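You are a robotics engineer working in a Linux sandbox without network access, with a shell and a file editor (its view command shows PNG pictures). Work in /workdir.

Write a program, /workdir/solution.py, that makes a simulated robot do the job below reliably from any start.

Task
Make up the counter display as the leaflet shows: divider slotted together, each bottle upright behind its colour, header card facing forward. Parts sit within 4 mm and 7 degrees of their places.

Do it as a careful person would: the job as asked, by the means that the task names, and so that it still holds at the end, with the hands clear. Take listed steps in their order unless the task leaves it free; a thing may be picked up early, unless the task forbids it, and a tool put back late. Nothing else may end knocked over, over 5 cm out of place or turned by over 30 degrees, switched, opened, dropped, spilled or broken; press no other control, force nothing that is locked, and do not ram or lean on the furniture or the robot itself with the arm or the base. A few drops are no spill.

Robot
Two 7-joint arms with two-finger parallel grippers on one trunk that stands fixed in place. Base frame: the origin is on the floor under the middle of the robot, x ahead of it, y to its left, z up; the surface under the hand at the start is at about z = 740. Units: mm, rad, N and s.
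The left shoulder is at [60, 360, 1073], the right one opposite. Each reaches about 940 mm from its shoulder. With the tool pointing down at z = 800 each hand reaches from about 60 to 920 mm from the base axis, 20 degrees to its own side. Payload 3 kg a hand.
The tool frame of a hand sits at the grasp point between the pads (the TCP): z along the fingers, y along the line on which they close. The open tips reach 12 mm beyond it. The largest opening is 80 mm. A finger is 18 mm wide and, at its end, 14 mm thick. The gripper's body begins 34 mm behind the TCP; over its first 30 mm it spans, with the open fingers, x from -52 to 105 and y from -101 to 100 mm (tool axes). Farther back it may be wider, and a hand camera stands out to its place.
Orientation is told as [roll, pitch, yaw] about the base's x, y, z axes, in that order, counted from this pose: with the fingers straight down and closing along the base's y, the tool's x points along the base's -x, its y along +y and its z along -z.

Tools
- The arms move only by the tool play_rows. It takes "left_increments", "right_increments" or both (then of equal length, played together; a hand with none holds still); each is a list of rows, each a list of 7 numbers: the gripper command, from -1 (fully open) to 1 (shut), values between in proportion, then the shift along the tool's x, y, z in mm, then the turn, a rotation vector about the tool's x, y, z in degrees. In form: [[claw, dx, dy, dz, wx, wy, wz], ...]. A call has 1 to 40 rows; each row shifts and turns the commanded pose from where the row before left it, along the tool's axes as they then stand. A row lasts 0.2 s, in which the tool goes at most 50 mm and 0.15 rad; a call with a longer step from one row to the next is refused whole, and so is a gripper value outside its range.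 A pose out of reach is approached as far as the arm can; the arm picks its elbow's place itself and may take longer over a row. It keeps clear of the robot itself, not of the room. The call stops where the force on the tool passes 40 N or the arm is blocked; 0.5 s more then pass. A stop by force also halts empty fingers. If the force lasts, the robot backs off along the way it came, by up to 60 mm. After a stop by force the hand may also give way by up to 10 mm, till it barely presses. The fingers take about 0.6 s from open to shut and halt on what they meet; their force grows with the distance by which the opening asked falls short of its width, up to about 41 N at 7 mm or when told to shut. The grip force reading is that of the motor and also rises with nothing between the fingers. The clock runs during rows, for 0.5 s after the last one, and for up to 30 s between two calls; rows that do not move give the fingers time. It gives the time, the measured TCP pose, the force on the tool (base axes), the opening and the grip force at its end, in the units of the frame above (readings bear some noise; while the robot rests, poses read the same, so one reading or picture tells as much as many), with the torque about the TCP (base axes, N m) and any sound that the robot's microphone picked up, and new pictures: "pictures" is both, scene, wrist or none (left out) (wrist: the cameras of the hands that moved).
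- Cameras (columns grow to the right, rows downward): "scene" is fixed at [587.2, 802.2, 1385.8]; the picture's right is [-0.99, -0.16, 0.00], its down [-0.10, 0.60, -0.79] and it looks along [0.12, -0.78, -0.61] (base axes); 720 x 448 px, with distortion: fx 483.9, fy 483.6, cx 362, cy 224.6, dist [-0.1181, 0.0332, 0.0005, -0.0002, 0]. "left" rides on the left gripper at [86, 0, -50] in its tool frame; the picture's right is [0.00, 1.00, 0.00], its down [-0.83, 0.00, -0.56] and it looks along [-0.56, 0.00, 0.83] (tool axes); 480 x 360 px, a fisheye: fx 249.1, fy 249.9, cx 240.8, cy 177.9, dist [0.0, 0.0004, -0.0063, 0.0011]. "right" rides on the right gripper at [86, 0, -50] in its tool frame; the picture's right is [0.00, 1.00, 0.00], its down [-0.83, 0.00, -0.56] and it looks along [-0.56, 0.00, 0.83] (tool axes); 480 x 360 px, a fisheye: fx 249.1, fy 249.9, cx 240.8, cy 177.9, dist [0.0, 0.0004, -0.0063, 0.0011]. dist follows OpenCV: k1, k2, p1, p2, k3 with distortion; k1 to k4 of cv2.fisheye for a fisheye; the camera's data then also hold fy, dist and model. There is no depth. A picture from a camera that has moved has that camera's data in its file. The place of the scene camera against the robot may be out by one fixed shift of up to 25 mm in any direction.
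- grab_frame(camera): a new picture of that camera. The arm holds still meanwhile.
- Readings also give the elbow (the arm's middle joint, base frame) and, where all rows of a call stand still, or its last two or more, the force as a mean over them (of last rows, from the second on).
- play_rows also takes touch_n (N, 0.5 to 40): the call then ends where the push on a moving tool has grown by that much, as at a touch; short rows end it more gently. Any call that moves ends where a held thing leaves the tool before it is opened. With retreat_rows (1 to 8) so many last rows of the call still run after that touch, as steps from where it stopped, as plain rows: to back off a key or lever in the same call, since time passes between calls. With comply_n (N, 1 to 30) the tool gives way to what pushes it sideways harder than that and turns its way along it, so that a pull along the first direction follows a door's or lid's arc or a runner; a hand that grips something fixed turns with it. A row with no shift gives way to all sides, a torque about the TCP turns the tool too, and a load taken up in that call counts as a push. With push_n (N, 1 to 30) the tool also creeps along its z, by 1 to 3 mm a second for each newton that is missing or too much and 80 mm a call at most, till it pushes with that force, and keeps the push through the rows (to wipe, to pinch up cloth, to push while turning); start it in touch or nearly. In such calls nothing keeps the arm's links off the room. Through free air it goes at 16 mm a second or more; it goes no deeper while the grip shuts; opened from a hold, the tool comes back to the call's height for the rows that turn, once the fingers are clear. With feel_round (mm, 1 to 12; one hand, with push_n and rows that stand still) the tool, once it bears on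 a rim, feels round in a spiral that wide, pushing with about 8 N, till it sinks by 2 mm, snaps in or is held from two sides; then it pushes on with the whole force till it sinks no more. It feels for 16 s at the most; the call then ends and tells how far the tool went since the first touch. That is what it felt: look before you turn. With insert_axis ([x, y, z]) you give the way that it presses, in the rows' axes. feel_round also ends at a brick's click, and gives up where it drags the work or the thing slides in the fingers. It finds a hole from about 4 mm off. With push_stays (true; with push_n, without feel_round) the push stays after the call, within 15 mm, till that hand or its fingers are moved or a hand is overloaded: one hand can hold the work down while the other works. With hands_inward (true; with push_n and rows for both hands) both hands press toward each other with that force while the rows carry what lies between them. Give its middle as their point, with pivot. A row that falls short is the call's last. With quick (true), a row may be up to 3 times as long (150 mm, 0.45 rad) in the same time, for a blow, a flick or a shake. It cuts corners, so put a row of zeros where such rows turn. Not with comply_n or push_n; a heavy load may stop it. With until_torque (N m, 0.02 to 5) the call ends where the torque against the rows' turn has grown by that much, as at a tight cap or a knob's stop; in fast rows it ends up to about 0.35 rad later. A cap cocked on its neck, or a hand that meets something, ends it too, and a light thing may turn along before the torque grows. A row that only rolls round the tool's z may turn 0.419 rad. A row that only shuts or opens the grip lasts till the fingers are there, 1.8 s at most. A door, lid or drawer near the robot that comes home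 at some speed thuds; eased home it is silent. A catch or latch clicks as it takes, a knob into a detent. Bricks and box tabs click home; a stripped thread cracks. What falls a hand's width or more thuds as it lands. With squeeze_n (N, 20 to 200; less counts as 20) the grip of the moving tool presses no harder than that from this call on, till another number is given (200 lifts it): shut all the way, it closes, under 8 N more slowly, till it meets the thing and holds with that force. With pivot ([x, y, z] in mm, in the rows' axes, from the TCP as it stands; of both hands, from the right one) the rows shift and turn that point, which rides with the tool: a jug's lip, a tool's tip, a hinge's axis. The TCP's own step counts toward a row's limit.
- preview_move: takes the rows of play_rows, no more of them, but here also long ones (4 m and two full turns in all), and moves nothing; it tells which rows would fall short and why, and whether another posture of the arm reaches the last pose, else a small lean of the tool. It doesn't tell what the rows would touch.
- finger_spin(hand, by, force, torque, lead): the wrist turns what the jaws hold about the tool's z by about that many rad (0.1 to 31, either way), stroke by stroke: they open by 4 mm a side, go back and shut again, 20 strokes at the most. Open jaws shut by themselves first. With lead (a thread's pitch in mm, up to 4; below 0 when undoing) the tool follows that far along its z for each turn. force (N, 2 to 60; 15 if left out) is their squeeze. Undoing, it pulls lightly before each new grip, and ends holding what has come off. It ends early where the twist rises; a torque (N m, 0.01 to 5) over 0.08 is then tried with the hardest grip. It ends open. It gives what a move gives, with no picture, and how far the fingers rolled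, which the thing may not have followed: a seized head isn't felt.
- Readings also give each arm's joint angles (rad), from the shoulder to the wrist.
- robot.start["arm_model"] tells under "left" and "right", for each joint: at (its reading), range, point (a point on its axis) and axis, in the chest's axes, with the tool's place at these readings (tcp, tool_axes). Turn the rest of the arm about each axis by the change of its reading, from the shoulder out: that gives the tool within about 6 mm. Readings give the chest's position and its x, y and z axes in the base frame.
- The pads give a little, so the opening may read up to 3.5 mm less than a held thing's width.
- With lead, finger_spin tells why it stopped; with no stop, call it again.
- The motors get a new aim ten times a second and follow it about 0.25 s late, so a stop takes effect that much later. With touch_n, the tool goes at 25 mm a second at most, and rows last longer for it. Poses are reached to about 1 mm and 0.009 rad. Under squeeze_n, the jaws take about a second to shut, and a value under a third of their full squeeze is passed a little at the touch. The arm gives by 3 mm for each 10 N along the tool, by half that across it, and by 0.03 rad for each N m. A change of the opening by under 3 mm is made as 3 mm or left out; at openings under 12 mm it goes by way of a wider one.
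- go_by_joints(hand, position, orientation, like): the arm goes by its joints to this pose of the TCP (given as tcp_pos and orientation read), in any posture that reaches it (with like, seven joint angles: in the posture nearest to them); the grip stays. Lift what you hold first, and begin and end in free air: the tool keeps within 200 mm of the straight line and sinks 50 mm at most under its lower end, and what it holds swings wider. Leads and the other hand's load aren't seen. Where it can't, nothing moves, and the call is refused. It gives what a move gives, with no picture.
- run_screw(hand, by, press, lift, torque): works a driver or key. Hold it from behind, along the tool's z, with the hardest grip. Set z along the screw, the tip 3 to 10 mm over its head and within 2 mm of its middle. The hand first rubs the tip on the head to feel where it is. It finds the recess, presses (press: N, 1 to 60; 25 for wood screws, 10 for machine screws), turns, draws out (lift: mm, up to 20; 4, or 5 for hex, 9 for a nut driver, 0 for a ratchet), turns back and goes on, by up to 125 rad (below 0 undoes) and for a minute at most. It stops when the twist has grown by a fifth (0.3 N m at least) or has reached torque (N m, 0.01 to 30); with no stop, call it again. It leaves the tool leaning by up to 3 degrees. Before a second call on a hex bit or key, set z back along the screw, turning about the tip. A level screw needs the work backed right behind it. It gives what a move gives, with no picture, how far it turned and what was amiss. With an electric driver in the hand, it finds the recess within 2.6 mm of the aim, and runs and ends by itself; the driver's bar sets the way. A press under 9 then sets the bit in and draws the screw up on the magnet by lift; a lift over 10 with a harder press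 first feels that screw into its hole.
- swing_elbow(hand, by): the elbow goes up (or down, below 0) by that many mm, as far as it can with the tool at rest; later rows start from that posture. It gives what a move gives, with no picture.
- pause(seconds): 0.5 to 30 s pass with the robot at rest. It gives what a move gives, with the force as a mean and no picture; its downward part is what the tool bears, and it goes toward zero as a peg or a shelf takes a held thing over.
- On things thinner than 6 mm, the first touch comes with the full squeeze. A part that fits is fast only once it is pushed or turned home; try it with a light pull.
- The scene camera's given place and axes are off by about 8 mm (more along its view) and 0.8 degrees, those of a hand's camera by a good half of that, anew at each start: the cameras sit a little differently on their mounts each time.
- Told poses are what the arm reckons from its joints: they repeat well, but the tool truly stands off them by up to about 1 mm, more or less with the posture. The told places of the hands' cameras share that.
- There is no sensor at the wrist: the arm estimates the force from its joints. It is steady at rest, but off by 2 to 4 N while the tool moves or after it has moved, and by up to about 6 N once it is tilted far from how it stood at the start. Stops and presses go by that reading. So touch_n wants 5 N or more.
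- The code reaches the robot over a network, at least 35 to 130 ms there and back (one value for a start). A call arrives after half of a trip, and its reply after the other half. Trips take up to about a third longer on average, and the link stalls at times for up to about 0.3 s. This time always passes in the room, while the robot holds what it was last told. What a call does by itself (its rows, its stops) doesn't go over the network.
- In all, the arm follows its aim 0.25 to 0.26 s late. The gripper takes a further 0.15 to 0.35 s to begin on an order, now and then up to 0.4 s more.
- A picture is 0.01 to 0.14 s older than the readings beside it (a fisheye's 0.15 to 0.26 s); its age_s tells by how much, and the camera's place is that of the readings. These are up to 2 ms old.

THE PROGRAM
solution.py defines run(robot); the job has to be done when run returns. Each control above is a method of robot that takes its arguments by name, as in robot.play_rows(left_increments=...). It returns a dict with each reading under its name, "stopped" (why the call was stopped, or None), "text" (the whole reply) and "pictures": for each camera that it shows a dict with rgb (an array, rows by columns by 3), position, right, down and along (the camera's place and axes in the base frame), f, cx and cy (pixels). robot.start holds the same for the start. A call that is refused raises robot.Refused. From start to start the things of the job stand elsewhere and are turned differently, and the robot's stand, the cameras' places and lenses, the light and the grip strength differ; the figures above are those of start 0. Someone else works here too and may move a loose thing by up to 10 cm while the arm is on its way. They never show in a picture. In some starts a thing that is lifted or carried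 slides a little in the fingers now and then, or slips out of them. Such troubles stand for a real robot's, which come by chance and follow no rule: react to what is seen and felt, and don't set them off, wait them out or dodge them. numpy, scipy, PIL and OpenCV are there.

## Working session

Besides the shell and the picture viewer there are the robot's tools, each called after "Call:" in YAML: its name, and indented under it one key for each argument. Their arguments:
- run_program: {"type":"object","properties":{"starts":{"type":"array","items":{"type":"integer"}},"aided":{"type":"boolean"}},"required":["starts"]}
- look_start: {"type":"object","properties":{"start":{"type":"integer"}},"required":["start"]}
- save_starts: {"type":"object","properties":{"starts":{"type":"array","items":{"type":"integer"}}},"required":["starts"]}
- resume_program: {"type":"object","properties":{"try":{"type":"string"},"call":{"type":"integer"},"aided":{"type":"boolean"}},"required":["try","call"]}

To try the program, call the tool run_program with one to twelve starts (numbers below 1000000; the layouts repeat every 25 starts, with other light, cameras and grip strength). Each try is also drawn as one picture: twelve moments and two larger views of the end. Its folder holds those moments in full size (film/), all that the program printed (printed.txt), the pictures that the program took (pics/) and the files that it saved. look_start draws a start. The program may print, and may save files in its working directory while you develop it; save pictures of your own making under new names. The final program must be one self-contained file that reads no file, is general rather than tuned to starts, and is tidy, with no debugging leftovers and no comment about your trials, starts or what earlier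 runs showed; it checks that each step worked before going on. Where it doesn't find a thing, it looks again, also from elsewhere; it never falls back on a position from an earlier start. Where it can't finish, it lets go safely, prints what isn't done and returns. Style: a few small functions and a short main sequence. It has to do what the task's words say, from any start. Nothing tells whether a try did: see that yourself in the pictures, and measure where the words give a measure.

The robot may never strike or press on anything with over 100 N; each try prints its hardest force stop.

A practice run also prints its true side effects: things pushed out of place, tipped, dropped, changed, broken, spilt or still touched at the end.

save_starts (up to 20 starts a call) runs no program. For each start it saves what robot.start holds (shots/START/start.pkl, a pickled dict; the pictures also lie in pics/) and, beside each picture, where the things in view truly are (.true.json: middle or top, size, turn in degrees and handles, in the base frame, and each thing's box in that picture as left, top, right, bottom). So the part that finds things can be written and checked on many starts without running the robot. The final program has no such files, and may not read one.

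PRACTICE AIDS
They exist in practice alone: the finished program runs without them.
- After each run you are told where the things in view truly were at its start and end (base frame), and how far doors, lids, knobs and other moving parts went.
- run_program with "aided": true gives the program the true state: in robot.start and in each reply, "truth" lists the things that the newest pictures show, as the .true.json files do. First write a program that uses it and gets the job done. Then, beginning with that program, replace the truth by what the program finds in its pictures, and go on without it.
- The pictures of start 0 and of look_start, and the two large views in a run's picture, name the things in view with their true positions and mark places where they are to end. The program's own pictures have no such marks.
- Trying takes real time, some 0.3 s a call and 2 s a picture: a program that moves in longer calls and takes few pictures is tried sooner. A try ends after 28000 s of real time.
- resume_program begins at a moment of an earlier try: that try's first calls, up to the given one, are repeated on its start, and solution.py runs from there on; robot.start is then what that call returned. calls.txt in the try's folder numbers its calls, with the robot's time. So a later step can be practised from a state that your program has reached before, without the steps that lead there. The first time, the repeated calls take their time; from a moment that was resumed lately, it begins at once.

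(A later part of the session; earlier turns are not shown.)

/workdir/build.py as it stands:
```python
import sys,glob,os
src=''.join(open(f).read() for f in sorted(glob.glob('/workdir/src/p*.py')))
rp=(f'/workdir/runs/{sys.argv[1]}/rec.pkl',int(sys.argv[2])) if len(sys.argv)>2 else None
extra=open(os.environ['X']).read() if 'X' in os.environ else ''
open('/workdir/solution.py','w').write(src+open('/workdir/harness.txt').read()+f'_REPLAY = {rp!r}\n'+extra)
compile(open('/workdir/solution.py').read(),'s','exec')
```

```bash
cd /workdir; python build.py; for d in runs/047*; do echo $d $(grep -e OFFSET -e TRUE $d/log.txt | cut -d' ' -f3- | tr '\n' '|' | sed 's/True//g'); grep -e seated -e SETB $d/log.txt | cut -d' ' -f2,5 | tr '\n' ' '; echo; done
```

```text
runs/047_start204 -3.74|before (-2.84 0) slot -3.07|7 (-2.16 3)|8 (-1.44 4)|9 (-0.74 1)|10 (-0.74 0)|11 (-0.05 0)|end (-0.05 1)|
seated 0.6 seated 0.8 seated 0.2 seated 0.3 
runs/047_start205 -2.10|before (3.81 0) slot 3.88|7 False (2.54 4)|8 (0.63 5)|9 (0.34 1)|10 (0.34 0)|11 (0.34 0)|end (0.34 0)|
seated 0.2 seated -0.2 seated -0.9 seated -0.1 
runs/047_start211 -3.55|before (-3.57 0) slot -3.79|7 False (-2.15 4)|8 (-0.74 5)|9 (-0.05 0)|10 (-0.05 0)|11 (-0.05 1)|end (-0.05 1)|
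seated 0.2 seated -0.6 seated -0.4 seated 0.3 
runs/047_start219 -3.91|before (-2.14 0) slot -2.21|7 (-1.41 2)|8 (-1.41 2)|9 (0.01 0)|10 (0.01 0)|11 (-0.07 0)|end (-0.07 0)|
seated 0.7 seated -0.0 seated -0.0 seated -0.2 
runs/047_start221 -3.07|before (-1.57 0) slot -1.48|7 (-0.57 1)|8 (-0.57 2)|9 (-0.48 0)|10 (-0.48 0)|11 (-0.48 0)|end (0.42 0)|
seated 0.1 seated -0.4 seated -0.4 seated 0.1 
runs/047_start222 -3.26|before (-2.14 0) slot -1.34|7 (-2.14 2)|8 (-0.73 3)|9 (-0.73 0)|10 (-0.73 0)|11 (-0.73 0)|end (0.68 2)|
seated 0.2 seated 0.0 seated 0.2 seated 0.1 
```

```bash
cd /workdir; for s in 205 211; do grep -B3 -A3 "TRUE 7" runs/047_start$s/log.txt | cut -c1-200 | sed 's/the force on the tool.*//'; done; grep -h " entered " runs/04[3-5]*/log.txt | awk '{gsub(/\[/,"",$3); if ($5>5) print}' | cut -c1-60
```

```text
192   l [657.9 -38.2 851.1 0.0 -3.8 72.3] e [0.6 0.4 -0.3 0.2 -0.1 -0.1] g 2.90 F (-0.90 -0.20 0.10) 
193   l [656.7 -42.0 807.7 0.0 0.2 72.3] e [0.2 -0.9 6.2 0.1 -0.1 0.3] g 2.90 F (-0.90 -1.40 -0.30) stopped in row 28 (left hand): 
194 snap
194 TRUE 7 False (2.54 4)
195   l [656.4 -42.8 808.6 0.0 -2.1 72.3] e [0.0 0.1 0.4 0.1 0.1 -0.1] g 2.90 F (-0.80 -1.10 0.80) 
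196 snap
196 TRUE 8 True (0.63 5)
168   l [626.2 155.1 848.5 0.0 4.0 44.4] e [-0.3 -0.0 0.6 -0.1 0.2 0.1] g 2.90 F (-0.10 -0.10 0.10) 
169   l [629.1 157.9 808.1 0.0 -0.0 44.4] e [1.2 -0.5 3.7 0.1 0.4 0.1] g 2.90 F (0.70 0.40 -0.70) stopped in row 29 (left hand): 
170 snap
170 TRUE 7 False (-2.15 4)
171   l [629.6 158.5 807.2 -0.0 2.3 44.4] e [0.5 -0.0 0.4 0.1 -0.0 0.1] g 2.90 F (1.90 -0.30 -0.60) 
172 snap
172 TRUE 8 True (-0.74 5)
150 entered -3.1 9.2 57.5 -0.1 4.5 -0.0]
162 entered -2.8 8.5 57.5 0.1 4.5 0.0]
174 entered -2.7 8.2 57.8 0.0 4.4 -0.0]
186 entered -2.8 9.4 57.1 -0.1 4.6 -0.3]
198 entered 2.0 8.6 39.4 -0.2 0.6 -0.1]
139 entered 3.4 -0.3 14.8 -0.1 0.3 -0.0]
176 entered -3.5 8.5 38.3 0.0 -0.1 0.0]
205 entered 2.0 9.3 82.4 -0.1 -3.7 -0.1]
218 entered 2.1 9.2 81.3 0.3 -3.9 -0.3]
231 entered 2.6 10.2 78.8 0.4 -4.2 -0.1]
244 entered 2.7 10.5 76.8 0.0 -3.9 0.1]
174 entered -3.9 9.8 45.5 0.1 -0.2 -0.1]
238 entered 3.3 8.7 44.2 0.0 0.2 0.1]
```

```bash
cd /workdir && ls && wc -l src/* && cat src/p1_geom.py src/p2*.py
```

```text
ba0.py
bots.pkl
build.py
cal10.pkl
cal4.npy
cards.pkl
core.py
dev.py
e1.py
e10.py
e2.py
e3.py
e4.py
e5.py
e6.py
e7.py
e8.py
e9.py
ed.py
ex1.py
ex2.py
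ex3.py
ex4.py
ex5.py
ex6.py
f1.py
f2.py
fallen.pkl
far.pkl
far1.pkl
far2.pkl
far3.pkl
far4.pkl
harness.txt
lg
lib0.py
lib1.py
lyv.pkl
mk.py
mk2.py
mk3.py
mk4.py
mk5.py
mont.py
o0.txt
o1.txt
pics
rect.py
replay.py
rp.py
runs
shots
solution.py
src
src_020
src_025
src_026
src_031
src_036
src_040
src_042pre
src_045
st7.pkl
st_022_start7_680.pkl
st_031_start21_227.pkl
st_031_start9_211.pkl
st_041_start28_326.pkl
st_041_start30_622.pkl
st_041_start30_836.pkl
stands.pkl
start0
state.py
summ.py
sv
sv.py
sv2.pkl
t1.py
t10.py
t11.py
t12.py
t13.py
t14.py
t15.py
t16.py
t17.py
t18.py
t19.py
t2.py
t20.py
t21.py
t22.py
t23.py
t24.py
t25.py
t26.py
t27.py
t3.py
t30.py
t31.py
t32.py
t33.py
t34.py
t35.py
t36.py
t37.py
t38.py
t39.py
t4.py
t40.py
t41.py
t42.py
t43.py
t44.py
t45.py
t46.py
t47.py
t48.py
t49.py
t5.py
t50.py
t51.py
t52.py
t53.py
t54.py
t55.py
t56.py
t57.py
t58.py
t59.py
t6.py
t60.py
t7.py
t8.py
t9.py
t_a.py
t_b.py
t_c.py
tr.py
v
x1.txt
x2.txt
x3.txt
x4.txt
x5.txt
x6.txt
x7.txt
xc.txt
xd.txt
xs.txt
  153 src/p1_geom.py
   95 src/p2_shapes.py
  257 src/p3_vision.py
  185 src/p4_arm.py
  258 src/p5_plan.py
  303 src/p6_find.py
  611 src/p7_job.py
 1862 total
"""Makes up the counter display: divider, bottles behind their colours, header card.

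Lengths are in mm and angles in degrees. Poses are 4 x 4 matrices. A hand's frame sits at its TCP
with z up along the wrist, y along the closing line and the camera on its -x side. A thing's frame
sits at the middle of its underside, with x along its length and its front toward -y.
"""
import contextlib
import itertools

import cv2
import numpy as np
from scipy.ndimage import maximum_filter1d, minimum_filter1d, uniform_filter1d
from scipy.optimize import least_squares
from scipy.spatial import KDTree
from scipy.spatial.transform import Rotation

TABLE = 740.0
X, Y, Z, ROLL, PITCH, YAW = range(6)
ON_TABLE = (X, Y, YAW)


# ---------------------------------------------------------------- geometry

def pose(x=0.0, y=0.0, z=0.0, roll=0.0, pitch=0.0, yaw=0.0):
    matrix = np.eye(4)
    matrix[:3, :3] = Rotation.from_euler('xyz', [roll, pitch, yaw], degrees=True).as_matrix()
    matrix[:3, 3] = x, y, z
    return matrix


def numbers(matrix):
    """The arguments of pose() that give this matrix."""
    return np.r_[matrix[:3, 3], Rotation.from_matrix(matrix[:3, :3]).as_euler('xyz', degrees=True)]


def inverse(matrix):
    return np.linalg.inv(matrix)


def apply(matrix, points):
    return np.asarray(points, float) @ matrix[:3, :3].T + matrix[:3, 3]


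def wrap(angle):
    return (angle + 180) % 360 - 180


def heading(matrix):
    """How far a pose, or each of several, is turned about the vertical, apart from its lean."""
    return np.degrees(np.arctan2(matrix[..., 1, 0] - matrix[..., 0, 1], matrix[..., 0, 0] + matrix[..., 1, 1]))


def is_upright(matrix):
    return matrix[2, 2] > 0.998


def apart(first, second):
    return np.linalg.norm((first - second)[:3, 3])


def at_height(matrix, height):
    return pose(z=height - matrix[2, 3]) @ matrix


def grid(*axes):
    return np.stack(np.meshgrid(*axes, indexing='ij'), -1).reshape(-1, len(axes)).astype(float)


def ring(radius, height, count=12):
    angles = np.arange(count) * 2 * np.pi / count
    return np.c_[radius * np.cos(angles), radius * np.sin(angles), np.full(count, height)]


class Blocks:
    """A rigid shape made of blocks, each given as (x0, x1, y0, y1, z0, z1)."""

    def __init__(self, *blocks):
        limits = np.array(blocks, float).reshape(-1, 3, 2)
        self.low, self.high = limits.min(2), limits.max(2)
        self.points, self.tangents = self._edges()
        self.half_length = self.high[:, 0].max()

    def _edges(self, spacing=2.5):
        points, tangents = [], []
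        for low, high, axis in ((*block, axis) for block in zip(self.low, self.high) for axis in range(3)):
            count = max(int((high[axis] - low[axis]) / spacing), 3)
            along = low[axis] + (np.arange(count) + 0.5) * (high[axis] - low[axis]) / count
            across = [k for k in range(3) if k != axis]
            nudges = np.insert(grid([-0.1, 0.1], [-0.1, 0.1]), axis, 0, 1)
            for corner in grid(*zip(low[across], high[across])):
                line = np.insert(np.tile(corner, (count, 1)), axis, along, 1)
                is_crease = sum(self.depth(line + nudge) > 0 for nudge in nudges) % 2 == 1
                points.append(line[is_crease])
                tangents.append(np.tile(np.eye(3)[axis], (is_crease.sum(), 1)))
        return np.concatenate(points), np.concatenate(tangents)

    def depth(self, points):
        """How far each point lies inside the shape (below 0: outside)."""
        return np.minimum(points[..., None, :] - self.low, self.high - points[..., None, :]).min(-1).max(-1)

    def hides(self, eye, points, margin=-0.1):
        rays = (points - eye)[:, None, :] + 1e-9
        first, second = (self.low - margin - eye) / rays, (self.high + margin - eye) / rays
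        enter, leave = np.minimum(first, second).max(2), np.maximum(first, second).min(2)
        return ((enter < leave) & (enter < 1) & (leave > 0)).any(1)

    def outline(self, eye):
        seen = ~self.hides(eye, self.points)
        return self.points[seen], self.tangents[seen]


class Lathe:
    """A round shape given by its profile of (radius, height) and the circles that show on it."""

    def __init__(self, profile, circles):
        self.profile = np.array(profile, float)
        self.circles = circles
        self.points = np.concatenate([ring(radius, height, 8) for radius, height in self.profile])

    def hides(self, eye, points, margin=-0.3):
        heights = np.arange(0.5, self.profile[-1, 1], 1.5)
        radii = np.interp(heights, self.profile[:, 1], self.profile[:, 0]) + margin
        rays = points - eye
        share = (heights - eye[2]) / (rays[:, 2:] + 1e-9)
        off_axis = np.hypot(eye[0] + share * rays[:, :1], eye[1] + share * rays[:, 1:2])
        return ((off_axis < radii) & (share > 0) & (share < 1)).any(1)

    def outline(self, eye):
        points, tangents = [], []
        bearing, distance = np.arctan2(eye[1], eye[0]), np.hypot(eye[0], eye[1])
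        for (r0, z0), (r1, z1) in zip(self.profile, self.profile[1:]):
            share = np.arange(1, z1 - z0 - 0.5, 1.5)[:, None] / max(z1 - z0, 1)
            cosine = (r0 + (r1 - r0) / max(z1 - z0, 1) * (eye[2] - z0)) / distance
            for side in (-1, 1) if abs(cosine) < 1 else ():
                angle = bearing + side * np.arccos(cosine)
                foot, top = (np.array([r * np.cos(angle), r * np.sin(angle), z]) for r, z in ((r0, z0), (r1, z1)))
                points.append(foot + share * (top - foot))
                tangents.append(np.tile((top - foot) / np.linalg.norm(top - foot), (len(share), 1)))
        for index, (radius, height) in enumerate(self.profile[:-1]):
            circle = ring(radius, height, int(4 * radius))
            outward, above = circle[:, :2] @ eye[:2] / radius - radius, eye[2] - height
            (r0, z0), (r1, z1) = self.profile[index - 1] if index else (0, 0), self.profile[index + 1]
            is_rim = ((height - z0) * outward > (radius - r0) * above) != ((z1 - height) * outward > (r1 - radius) * above)
            points.append(circle[is_rim & (height > 70)])
            tangents.append(np.cross([0, 0, 1 / radius], points[-1]))
        for radius, height in self.circles:
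            points.append(ring(radius, height, int(4 * radius)))
            tangents.append(np.cross([0, 0, 1 / radius], points[-1]))
        points, tangents = np.concatenate(points), np.concatenate(tangents)
        seen = ~self.hides(eye, points)
        return points[seen], tangents[seen]


# ---------------------------------------------------------------- the things and the hand

BOX = Blocks((-92.5, 92.5, -50.5, 50.5, 0, 4), (-92.5, 92.5, -50.5, -47.5, 0, 50), (-92.5, 92.5, 40.5, 43.5, 0, 50),
             (-92.5, -89.5, -50.5, 50.5, 0, 50), (89.5, 92.5, -50.5, 50.5, 0, 50), (-89.5, 89.5, 47.5, 50.5, 0, 62))
FLOOR, RIM, MIDLINE, PITCH_OF_CELLS, POCKET = 4.0, 50.0, -3.5, 45.3, 45.5
COLUMNS = PITCH_OF_CELLS * np.array([-1.5, -0.5, 0.5, 1.5])
ROWS = MIDLINE + 22.75, MIDLINE - 22.75

SLOTS = -110, -55, 0, 55, 110
STAND = Blocks((-30, 30, -130, 130, 0, 8),
               *((-30, 30, y + side * 1.8, y + side * 9.5, 8, 24) for y in SLOTS for side in (-1, 1)))
SHORT = Blocks((-43, 43, -1.5, 1.5, 29, 58), (-43, -2, -1.5, 1.5, 0, 58), (2, 43, -1.5, 1.5, 0, 58))
LONG = Blocks((-88.5, 88.5, -1.5, 1.5, 0, 29),
              *((x0, x1, -1.5, 1.5, 0, 58) for x0, x1 in ((-88.5, -47.3), (-43.3, -2), (2, 43.3), (47.3, 88.5))))
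HEADER = Blocks((-88.5, 88.5, -1.5, 1.5, 0, 170))
BOTTLE = Lathe([(18, 0), (20, 3), (20, 71), (18.5, 77), (14.4, 81.5), (14.4, 97), (5.8, 97.1), (2.3, 114)],
               [(19.5, 2.5), (20.2, 20.7), (20.2, 56.7), (14.4, 97), (5.8, 97.2), (2.3, 114)])
COLOURS = 'pink', 'white', 'orange', 'blue'
BOTTLE_COLOURS = *COLOURS, 'purple'

# Where each part stands in the stand, where it belongs in the box, and where the hand holds it.
# Cards are held deep between the fingers, so that they aren't lost if they slide.
CARDS = {'short strip 1': SHORT, 'short strip 2': SHORT, 'short strip 3': SHORT, 'long strip': LONG, 'header': HEADER}
PLACES = {'long strip': pose(0, MIDLINE, FLOOR), 'header': pose(0, POCKET, FLOOR),
          'short strip 1': pose(0, MIDLINE, FLOOR, yaw=90),
          'short strip 2': pose(-PITCH_OF_CELLS, MIDLINE, FLOOR, yaw=90),
          'short strip 3': pose(PITCH_OF_CELLS, MIDLINE, FLOOR, yaw=90)}
GRIPS = {SHORT: pose(21, 0, 32), LONG: pose(56, 0, 32), HEADER: pose(-40, 0, 143), BOTTLE: pose(0, 0, 93.5)}
NOZZLE_GRIP = pose(0, 0, 110)

# A bottle on its side and a strip laid flat, in a frame on the table under their middle.
LYING, FLAT = pose(-57, 0, 20, pitch=90), pose(0, 29, 1.5, roll=90)

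# The header stands too close behind the long strip for the hand. Slid aside, it rests with one corner on the table.
HEADER_ASIDE = pose(-30, SLOTS[4], 8, pitch=-3.3) @ pose(-50)

# The room that a hand needs on its way down, and the room that the box needs while it is slid.
HAND_ROOM = Blocks((-32, 32, -112, 112, 31, 400), (-44, 44, -112, 112, 42, 400), (0, 63, -34, 34, 42, 400),
                   (-116, 0, -31, 31, 30, 400), (-19, 19, -48, 48, -14, 400))
BOX_ROOM = Blocks((-104, 104, -62, 62, -200, 400))

# The room that a load needs on its way, also if it slides between the fingers and a card swings down.
LOAD_ROOMS = {SHORT: Blocks((-75, 75, -18, 18, -62, 70)), LONG: Blocks((-115, 125, -18, 18, -136, 70)),
              HEADER: Blocks((-175, 130, -18, 18, -69, 180)), BOTTLE: Blocks((-44, 44, -34, 34, -20, 120))}


def hand_in_view(gap):
    """What a hand's own camera sees of it at this opening: the palm and the fingers."""
    half = gap / 2
    fingers = [(-width, width, side * half, side * (half + thick), low, high) for side in (-1, 1)
               for width, thick, low, high in ((10, 16, -12, 8), (11, 22, 8, 16), (12, 30, 16, 34))]
    return Blocks((-20, 20, -101, 101, 34, 105), *fingers)


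def border(half_length, half_width, height):
    return np.r_[grid(np.arange(-half_length, half_length + 1, 8), [-half_width, half_width], [height]),
                 grid([-half_length, half_length], np.arange(-half_width, half_width + 1, 8), [height])]


# Colour patterns: (colour, weight, points at one height). A point is 'clear' if any view shows the table through it.
BOX_PATTERN = [*(('yellow', 0.5, grid(np.arange(-84, 85, 8), np.arange(-42, 43, 7), [z])) for z in (5, 45)),
               *(('yellow', -0.5, border(104, 62, z)) for z in (5, 45))]
STAND_PATTERN = [('brown', 0.25, grid(np.arange(-24, 25, 8), np.arange(-124, 101, 8), [5])),
                 ('clear', 0.25, border(46, 146, 0)), ('brown', -0.15, border(42, 142, 5)),
                 ('brown', 0.1, grid(np.arange(-36, 37, 8), SLOTS[:3], [55])),
                 ('brown', -0.25, grid(np.arange(-36, 37, 8), SLOTS[:3], [130])),
                 ('brown', 0.08, grid(np.arange(-80, 81, 8), SLOTS[3:4], [55])),
                 ('yellow', 0.25, grid(np.arange(-80, 81, 8), SLOTS[4:], [75])),
                 ('white', 0.08, grid(np.arange(-80, 81, 8), SLOTS[4:], [160]))]


def standing_pattern(colour):
    return [(colour, 0.5, ring(13, 66)), (colour, 0.4, ring(9, 88)), ('white', 0.1, ring(2, 104)),
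            ('table', -0.5, ring(10, 6)), ('clear', -0.3, ring(7, 76)), (colour, -0.3, ring(30, 66, 24)),
            ('clear', 0.2, ring(32, 0, 24)), ('clear', 0.4, ring(30, 66, 24))]


def lying_pattern(colour):
    def stripe(start, end):
        return grid(np.arange(start, end, 5), [-7, 0, 7], [26])

    def sides(margin):
        heights = np.r_[3, 9, 15, np.arange(33, 115 if margin > 0 else 97, 4)]
        radii = np.interp(heights, *BOTTLE.profile.T[::-1]) + margin
        return np.c_[np.tile(heights - 57, 2), np.r_[radii, -radii], np.full(2 * len(heights), 20)]

    around = np.r_[sides(7), grid([-67], np.arange(-16, 17, 4), [20])]
    return [(colour, 0.25, stripe(-52, -41)), ('white', 0.2, stripe(-22, -6)), (colour, 0.5, stripe(6, 37)),
            ('table', -0.6, sides(-4)), ('clear', -0.2, sides(-9)), (colour, -0.3, around), ('clear', 0.55, around)]


def flat_pattern(strip):
    return [('brown', 0.5, grid(np.arange(6 - strip.half_length, strip.half_length - 5, 6), np.arange(-24, 25, 6), [3])),
            ('clear', 0.3, border(strip.half_length + 10, 39, 0)), ('brown', -0.3, border(strip.half_length + 10, 39, 0))]
```

```bash
cd /workdir && cat src/p3*.py src/p4*.py
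```

```text
# ---------------------------------------------------------------- seeing

TABLE_GREEN = 0.893, 1.161, 0.949
HUES = {'table': (-0.095, 0.02), 'white': (0.0, 0.015), 'brown': (0.085, 0.13), 'orange': (0.10, 0.235),
        'pink': (0.13, 0.02), 'purple': (0.10, -0.11), 'blue': (-0.13, -0.18)}


def hue_of(rgb):
    red, green, blue = np.moveaxis(rgb, -1, 0)
    return np.stack([red - green, (red + green) / 2 - blue], -1) / (red + green + blue + 20)[..., None]


def white_balance(rgb):
    """The gains that take a camera's colour cast out of its pictures, going by the green of the table."""
    pixels = cv2.GaussianBlur(np.float32(rgb), (0, 0), 1.5).reshape(-1, 3)
    redness, yellowness = hue_of(pixels).T
    green = pixels[(redness < -0.03) & (yellowness > -0.06) & (pixels[:, 1] > 0.7 * np.median(pixels[:, 1]))]
    return np.float32(TABLE_GREEN / np.median(green / green.mean(1, keepdims=True), axis=0))


class View:
    """A picture of a hand's fisheye camera, with the camera's corrected pose and colours."""

    def __init__(self, picture, mount, gains, blockers):
        self.lens = picture
        self.told = np.eye(4)
        self.told[:3] = np.transpose([picture[key] for key in ('right', 'down', 'along', 'position')])
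        self.camera = self.told @ mount
        self.blockers = blockers
        self.rgb = picture['rgb'] * gains
        self.smooth = cv2.GaussianBlur(self.rgb, (0, 0), 0.6)
        hues = hue_of(self.smooth)
        self.warmth = np.tanh((hues @ np.float32([1.5, 1]) - 0.04) / 0.2)
        nearest = np.linalg.norm(hues[:, :, None] - np.float32(list(HUES.values())), axis=3).argmin(2)
        self.masks = {name: np.float32(nearest == index) for index, name in enumerate(HUES)}
        self.masks['white'] *= self.smooth.mean(2) > 0.75 * np.median(self.smooth)
        self.masks['yellow'], self.masks['orange'] = self.masks['orange'], self.masks['orange'] + self.masks['brown']
        self.unexplained = np.ones_like(self.warmth)

    def project(self, points, camera=None):
        x, y, z = apply(inverse(self.camera if camera is None else camera), points).T
        radius = np.hypot(x, y) + 1e-9
        angle = np.arctan2(radius, z)
        scale = angle * np.polyval([*self.lens['dist'][::-1], 1], np.minimum(angle, 1.3) ** 2) / radius
        return np.c_[self.lens['cx'] + self.lens['f'] * x * scale, self.lens['cy'] + self.lens['fy'] * y * scale]

    def sees(self, points, blockers=()):
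        pixels = self.project(points)
        rows, columns = self.rgb.shape[:2]
        seen = ((pixels > 4) & (pixels < (columns - 5, rows - 5))).all(1)
        seen &= np.linalg.norm(pixels - (columns / 2, rows / 2), axis=1) < 0.53 * columns
        for shape, place in (*self.blockers, *blockers):
            local = inverse(place)
            seen[seen] = ~shape.hides(apply(local, self.camera[:3, 3]), apply(local, points[seen]), 0.7)
        return seen

    def share(self, colour, points):
        """How many of these points, of those in the picture, show this colour (0 to 1)."""
        points = points[self.sees(points)]
        return float(sample(self.masks[colour], self.project(points)[None]).mean()) if len(points) else 0.0

    def erase(self, shape, place):
        """Leaves a thing that has been found out of later searches, so that it isn't taken for another."""
        hull = cv2.convexHull(np.int32(self.project(apply(place, shape.points)).clip(-999, 999)))
        cv2.fillConvexPoly(self.unexplained, hull, 0)
        cv2.polylines(self.unexplained, [hull], True, 0, 5)

    def outline(self, shape, place, blockers=()):
        """The points of the shape's edges that this view shows and their directions, in the shape's frame."""
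        points, tangents = shape.outline(apply(inverse(place), self.camera[:3, 3]))
        seen = self.sees(apply(place, points), blockers)
        return points[seen], tangents[seen]


def sample(image, pixels):
    pixels = pixels.astype(np.float32)
    return cv2.remap(image, pixels[..., 0], pixels[..., 1], cv2.INTER_LINEAR, borderMode=cv2.BORDER_REPLICATE)


def silhouette(view, shape, place, points, tangents):
    """Those edge points that have the shape on one side only, directed so that it is always the same side."""
    eye = apply(inverse(place), view.camera[:3, 3])
    side = np.cross(tangents, points - eye)
    side *= 0.5 / (np.linalg.norm(side, axis=1, keepdims=True) + 1e-9)
    left, right = (shape.hides(eye, eye + 9 * (points + sign * side - eye)) for sign in (1, -1))
    return points[left != right], (tangents * np.where(left, -1, 1)[:, None])[left != right]


def edge_profiles(view, shape, place, free, blockers, width, by_colour):
    """Edge strength across each visible edge point, how far each free number moves it across, and its direction.

    With by_colour, only the border between a yellow or brown shape and its background counts.
    """
    points, tangents = view.outline(shape, place, blockers)
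    if by_colour:
        points, tangents = silhouette(view, shape, place, points, tangents)
    if len(points) < 12:
        return None
    pixels = view.project(apply(place, points))
    along = view.project(apply(place, points + tangents)) - pixels
    normals = along[:, ::-1] * (1, -1) / (np.linalg.norm(along, axis=1, keepdims=True) + 1e-9)
    nudges = [view.project(apply(shifted(place, [axis], 0.1), points)) for axis in free]
    slopes = np.transpose([((nudged - pixels) * normals).sum(1) / 0.1 for nudged in nudges])
    across = pixels[:, None] + np.arange(-width - 0.5, width + 0.6, 0.25)[:, None] * normals[:, None]
    if by_colour:
        warmth = sample(view.warmth, across)
        contrast = np.maximum(warmth[:, :-4] - warmth[:, 4:], 0)
    else:
        colours = sample(view.smooth, across)
        change = uniform_filter1d(colours[:, 4:] - colours[:, :-4], 3, axis=0)
        contrast = np.linalg.norm(change, axis=2) / (np.linalg.norm(colours[:, 2:-2], axis=2) + 40)
    return contrast / (contrast + 0.1), slopes, tangents


def shifted(place, axes, amounts):
    change = np.zeros(6)
    change[list(axes)] = amounts
    return place @ pose(*change)


def search_edges(view, shape, place, spans, blockers=(), by_colour=False):
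    """The pose within the spans (a dict by axis) at which the shape's edges lie best on those of the picture."""
    width = 30
    found = edge_profiles(view, shape, place, spans, blockers, width, by_colour)
    if found is None:
        return place
    strength, slopes, _ = (each[::1 + len(found[0]) // 250] for each in found)
    strength = strength - uniform_filter1d(strength, 29, axis=1)
    limits = np.array(list(spans.values()), float)
    steps = np.maximum(1 / (np.percentile(np.abs(slopes), 80, axis=0) + 1e-6), limits / 14)
    trials = grid(*(np.arange(-count, count + 1) for count in limits // steps)) * steps
    columns = np.clip(np.rint((trials @ slopes.T + width) * 4).astype(int), 0, 8 * width)
    return shifted(place, spans, trials[strength[np.arange(len(slopes)), columns].sum(1).argmax()])


def fit(view, shape, place, free, blockers=(), by_colour=False):
    """Fits the free numbers of the pose to the picture. Gives the pose and the share of edges that match."""
    for tolerance in (8, 6, 4, 2, 1) if by_colour else (1.2, 0.9, 0.7, 0.5, 0.5):
        width = int(2 + 2 * tolerance)
        found = edge_profiles(view, shape, place, free, blockers, width, by_colour)
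        if found is None:
            return place, 0.0
        strength, slopes, _ = found
        offsets = np.arange(1 - 4 * width, 4 * width) / 4
        before, here, after = strength[:, :-2], strength[:, 1:-1], strength[:, 2:]
        appeal = here * (here >= before) * (here > after) * np.exp(-0.5 * (offsets / (2 * tolerance)) ** 2)
        best = np.arange(len(here)), appeal.argmax(1)
        error = offsets[best[1]] + ((after - before) / (8 * (2 * here - before - after) + 1e-9))[best].clip(-0.2, 0.2)
        weighted = slopes.T * appeal[best] / (1 + (error / tolerance) ** 2)
        place = shifted(place, free, np.linalg.solve(weighted @ slopes + 0.02 * np.eye(len(free)), weighted @ error))
    return place, float(np.mean((np.abs(error) < 0.9) & (appeal[best] > 0.15)))


def best(results):
    """Of several (pose, quality) pairs, the one of the highest quality."""
    return max(results, key=lambda result: result[1])


def agreement(view, shape, place, blockers):
    """How well the picture bears out a yellow or brown thing at this pose, along its worse direction (0 to 1)."""
    shares = []
    for by_colour in (False, True):
        found = edge_profiles(view, shape, place, [X], blockers, 4, by_colour)
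        if found is None:
            return 0.0
        strength, _, tangents = found
        near, far = strength[:, 11:22].max(1), strength.max(1) * 0.8 if by_colour else strength[:, [10, 22]].mean(1)
        matched = near > np.maximum(far, 0.2)
        shares.append(min((matched[along].sum() + 2) / (along.sum() + 4) for along in np.abs(tangents.T[:2]) > 0.9))
    return float(np.mean(shares))


def calibrate(sightings, box):
    """The camera's mounting error and the box's pose that best explain the sightings, and the mean misfit in pixels.

    A sighting is a view, points of the box and the pixels at which that view shows them.
    """
    def misfit(guess):
        mount, place = pose(*guess[:6]), pose(*guess[6:8], TABLE, yaw=guess[8])
        errors = [view.project(apply(place, points), view.told @ mount) - pixels for view, points, pixels in sightings]
        return np.r_[np.concatenate(errors).ravel(), guess[:3] * 0.4, guess[3:6] * 4]

    result = least_squares(misfit, np.r_[np.zeros(6), numbers(box)[[X, Y, YAW]]], loss='cauchy', f_scale=0.5)
    return pose(*result.x[:6]), pose(*result.x[6:8], TABLE, yaw=result.x[8]), float(np.abs(result.fun).mean())


class Plan:
    """The colours that the views show over a patch of the table, as maps by colour and height."""

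    def __init__(self, views, low, high, step):
        self.views, self.step = views, step
        self.xs, self.ys = (np.arange(a, b, step) for a, b in zip(low, high))
        self.pixels, self.voices, self.maps = {}, {}, {}

    def layer(self, colour, height):
        if height not in self.pixels:
            points = grid(self.xs, self.ys, [TABLE + height])
            self.pixels[height] = [view.project(points).reshape(len(self.xs), -1, 2) for view in self.views]
            self.voices[height] = np.array([sample(view.unexplained, pixels) * view.sees(points).reshape(len(self.xs), -1)
                                            for view, pixels in zip(self.views, self.pixels[height])])
        if (colour, height) not in self.maps:
            voices = self.voices[height]
            votes = voices * [sample(view.masks['table' if colour == 'clear' else colour], pixels)
                              for view, pixels in zip(self.views, self.pixels[height])]
            self.maps[colour, height] = (np.maximum(votes.max(0), 0.7 - voices.sum(0)) if colour == 'clear' else
                                         votes.sum(0) / np.maximum(voices.sum(0), min(len(self.views), 1.5)))
        return self.maps[colour, height]

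    def scores(self, pattern, yaw):
        """How well the pattern, a list of (colour, weight, points at one height), fits at each place."""
        total = 0
        for colour, weight, points in pattern:
            cells = np.rint(apply(pose(yaw=yaw), points)[:, :2] / self.step).astype(int)
            half = np.abs(cells).max()
            kernel = np.zeros((2 * half + 1, 2 * half + 1), np.float32)
            np.add.at(kernel, tuple((cells + half).T), weight / len(cells))
            total += cv2.filter2D(self.layer(colour, points[0, 2]), -1, kernel, borderType=cv2.BORDER_CONSTANT)
        margin = int(30 / self.step)
        return np.pad(total[margin:-margin, margin:-margin], margin)

    def best(self, pattern, yaws):
        """The pose on the table at which the pattern fits best, and its score."""
        scores = np.array([self.scores(pattern, yaw) for yaw in yaws])
        turn, row, column = np.unravel_index(scores.argmax(), scores.shape)
        return pose(self.xs[row], self.ys[column], TABLE, yaw=yaws[turn]), float(scores.max())

    def around(self, points, radius):
        return KDTree(points[:, :2]).query(grid(self.xs, self.ys))[0].reshape(len(self.xs), -1) < radius

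    def bottles(self, yaws, misses):
        """The bottles on the patch that stand or lie at these yaws, as (colour, pose), the clearest first.

        Poses at which a closer look has found none count less.
        """
        kinds = [(colour, standing_pattern(colour), 0, pose()) for colour in BOTTLE_COLOURS]
        kinds += [(colour, lying_pattern(colour), yaw, LYING) for colour in BOTTLE_COLOURS for yaw in yaws]
        scores, found = np.array([self.scores(pattern, yaw) for _, pattern, yaw, _ in kinds]), []
        standing, lying = np.split(scores, [len(BOTTLE_COLOURS)])
        standing += np.where(standing > 1.08, 0.15, -0.15)
        for miss in misses:
            (standing if is_upright(miss) else lying)[:, self.around(apply(miss, [(0, 0, 57)]), 30)] -= 0.2
        while scores.max() > 1:
            kind, row, column = np.unravel_index(scores.argmax(), scores.shape)
            colour, _, yaw, posture = kinds[kind]
            place = pose(self.xs[row], self.ys[column], TABLE, yaw=yaw) @ posture
            log('  seen', colour, apply(place, (0, 0, 57))[:2], yaw if posture is LYING else '', float(scores.max()))  #D
            found.append((colour, place))
            scores[:, self.around(apply(place, grid([0], [0], [15, 57, 90])), 38)] = 0
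        return found

    def fixtures(self):
        """Points on the large things that hide the table in every view, such as the leaflet, which leans back."""
        hidden = cv2.medianBlur(np.uint8(self.layer('clear', 0) < 0.5), 7)
        hidden = cv2.morphologyEx(hidden, cv2.MORPH_OPEN, np.ones((55 // self.step, 115 // self.step), np.uint8))
        depth = (hidden * np.cumsum(hidden, 0) * self.step).ravel()
        return np.c_[grid(self.xs, self.ys), TABLE + 10 + 1.6 * depth][(depth > 0) & (depth < 160)][::3]

# ---------------------------------------------------------------- moving

UPPER_ARM, FOREARM = 327, 393


class Unfinished(Exception):
    """A step that could not be done."""


class Setback(Exception):
    """Something that calls for another attempt at a step."""


class Arm:
    """One arm with its gripper, its camera and what it holds."""

    def __init__(self, robot, side):
        self.robot, self.side, self.other = robot, side, None
        self.outward = 1 if side == 'left' else -1
        self.shoulder = np.array([60, 360 * self.outward, 1073])
        self.aside = pose(400, 500 * self.outward, 1060)
        self.mount, self.gains = np.eye(4), white_balance(robot.start['pictures'][side]['rgb'])
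        self.claw = -1.0
        self.load = self.in_hand = None
        self.glances = itertools.cycle((0, 30, -30))
        self.read(robot.start)
        self.aim = self.pose

    def read(self, reply):
        self.pose = pose(*reply[self.side + '_tcp_pos'], *np.degrees(reply[self.side + '_orientation']))
        self.gap = reply[self.side + '_finger_gap']
        self.is_blocked = bool(reply.get('stopped')) or np.linalg.norm(reply[self.side + '_ft_force']) > 15

    def bearing(self, hands):
        return np.degrees(np.arctan2(hands[..., 1, 3] - self.shoulder[1], hands[..., 0, 3] - self.shoulder[0]))

    def twist(self, hands):
        """How far the wrist is turned from the middle of its range at these hand poses."""
        return wrap(heading(hands) - self.bearing(hands) + 45 * self.outward)

    def wrist(self, hands):
        """Where the forearm ends at these hand poses: behind the hand and off its axis, toward the shoulder."""
        axis = hands[..., :3, 2]
        to_shoulder = self.shoulder - hands[..., :3, 3]
        radial = to_shoulder - (to_shoulder * axis).sum(-1, keepdims=True) * axis
        return hands[..., :3, 3] + 207 * axis + 88 * radial / np.linalg.norm(radial, axis=-1, keepdims=True)

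    def bend(self, hands):
        """How far the hand points inward of the forearm at these poses, with the elbow on top."""
        x, y, z = np.moveaxis(self.wrist(hands) - self.shoulder, -1, 0)
        level, direct = np.hypot(x, y), np.sqrt(x * x + y * y + z * z)
        at_wrist = np.arccos(np.minimum((direct ** 2 + FOREARM ** 2 - UPPER_ARM ** 2) / (2 * direct * FOREARM), 1))
        lean = np.arctan2(-(hands[..., 0, 2] * x + hands[..., 1, 2] * y) / level, hands[..., 2, 2])
        return 78 + np.degrees(np.arctan2(z, level) - at_wrist - lean)

    def strain(self, hands, margin=0):
        """How far these hand poses lie beyond the arm's comfortable reach, twist and bend (0 where they don't)."""
        stretch = np.linalg.norm(self.wrist(hands) - self.shoulder, axis=-1)
        excesses = stretch + margin - 700, np.abs(self.twist(hands)) - 155, -28 - self.bend(hands)
        return np.maximum(excesses, 0).sum(0)

    def within_reach(self, hand):
        """The nearest pose to this one that the arm takes comfortably."""
        hand = hand.copy()
        for _ in range(150):
            twist = self.twist(hand)
            hand[:3, :3] = pose(yaw=np.clip(twist, -154, 154) - twist)[:3, :3] @ hand[:3, :3]
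            if np.linalg.norm(self.wrist(hand) - self.shoulder) <= 700:
                break
            hand[:2, 3] += (self.shoulder[:2] - hand[:2, 3]) * 0.004
        return hand

    def way(self, start, end, step):
        """Poses from start to end, with the wrist turning the way round that its range allows."""
        def parts(hand):
            lean = Rotation.from_matrix((hand @ pose(yaw=-heading(hand)))[:3, :3]).as_rotvec(degrees=True)
            return np.r_[hand[:3, 3], lean[:2], self.twist(hand) + self.bearing(hand) - 45 * self.outward]

        def whole(x, y, z, about_x, about_y, yaw):
            lean = Rotation.from_rotvec([about_x, about_y, 0], degrees=True).as_matrix()
            hand = pose(x, y, z, yaw=yaw)
            hand[:3, :3] = lean @ hand[:3, :3]
            return hand

        first, last = parts(start), parts(end)
        count = max(np.linalg.norm((last - first)[:3]) / step, np.abs(last - first)[3:].sum() / min(8, step / 2), 1)
        return [whole(*each) for each in np.linspace(first, last, int(np.ceil(count)) + 1)[1:]]

    def is_at(self, hand):
        return np.abs(numbers(inverse(hand) @ self.pose) * (1, 1, 1, 3, 3, 3)).max() < 3.5

    def move(self, *targets, step=40, **options):
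        """Moves through the targets in straight lines. Tells whether it got there without a stop."""
        path = [self.aim]
        for target in targets:
            path += self.way(path[-1], target, step)
        for first in range(0, len(path) - 1, 40):
            piece, rows = path[first:first + 41], []
            for before, after in zip(piece, piece[1:]):
                change = inverse(before) @ after
                turn = Rotation.from_matrix(change[:3, :3]).as_rotvec(degrees=True)
                rows.append([self.claw, *(np.r_[change[:3, 3], turn] * (-1, 1, -1, -1, 1, -1)).tolist()])
            reply = self.robot.play_rows(**{self.side + '_increments': rows}, **options)
            self.read(reply)
            error = numbers(inverse(piece[-1]) @ self.pose)
            astray = bool(reply['stopped']) or not self.is_at(piece[-1])
            self.aim = self.pose if astray else piece[-1] @ pose(*0.25 * error)
            log(' ', self.side[0], numbers(piece[-1]), 'e', error, 'g', self.gap, 'F', reply[self.side + '_ft_force'], reply['stopped'] or ('ASTRAY' if astray else ''))  #D
            if self.load and self.claw == 1 and self.gap < 0.8:
                self.load = None
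                raise Setback(f'something slipped out of the {self.side} hand')
            if astray:
                return False
        return True

    def go(self, *targets, step=40):
        """A move through free air, which has to arrive."""
        if not self.move(*targets, step=step):
            nearest = np.argmin([apart(target, self.pose) for target in targets])
            if self.is_blocked or not self.move(*targets[nearest:], step=step):
                raise Setback(f'the {self.side} arm is held up')

    def open(self, gap, **options):
        if self.claw != 1 - gap / 40:
            self.claw = 1 - gap / 40
            self.move(self.aim, **options)

    def rise(self, height, step=40):
        if self.aim[2, 3] < height - 2:
            self.go(self.within_reach(at_height(self.aim, height)), step=step)

    def get_ready(self, gap):
        """Opens the empty hand so far, once it is above everything on the table."""
        self.rise(990)
        self.open(gap)

    def is_near(self, target):
        """Whether the target lies just about straight above or below the hand."""
        offset = np.abs(target - self.aim)
        return offset[:2, 3].max() < 8 and offset[:3, :3].max() < 0.1

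    def swing(self, hand):
        """Goes by the joints to a pose high over the table, so that the elbow comes back to its place on top."""
        posture = -self.outward * self.bearing(hand), 20, 0, 105, 0, 70, self.outward * self.twist(hand) - 45
        with contextlib.suppress(self.robot.Refused):
            self.read(self.robot.go_by_joints(hand=self.side, position=hand[:3, 3].tolist(),
                                              orientation=np.radians(numbers(hand)[3:]).tolist(),
                                              like=np.radians(posture).tolist()))
            self.aim = self.pose
        log(' ', self.side[0], 'swing', numbers(hand), 'e', numbers(inverse(hand) @ self.pose), '' if self.is_at(hand) else 'MISSED')  #D
        if not self.is_at(hand):
            self.go(hand)

    def travel(self, target):
        """Goes up, over everything on the table, and down to the target, with the other arm out of the way."""
        if target is not self.aside:
            self.other.park()
        height, step = 1035 if self.load is HEADER else 990, 30 if self.load else 40
        above = self.within_reach(at_height(target, max(height, target[2, 3])))
        if not self.is_near(target):
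            self.rise(height, step)
            if self.load:
                self.go(above, step=step)
            else:
                self.swing(above)
        if not self.is_at(target):
            self.go(target, step=step)

    def park(self):
        if apart(self.pose, self.aside) > 10:
            self.travel(self.aside)

    def look(self):
        self.robot.pause(seconds=0.5)
        picture = self.robot.grab_frame(camera=self.side)['pictures'][self.side]
        return View(picture, self.mount, self.gains, [(hand_in_view(self.gap), self.pose)])

    def carried(self):
        return [(self.load, self.pose @ self.in_hand)] if self.load else []

    def holding(self, place):
        """The hand pose at which the load has this pose."""
        return place @ inverse(self.in_hand)
```

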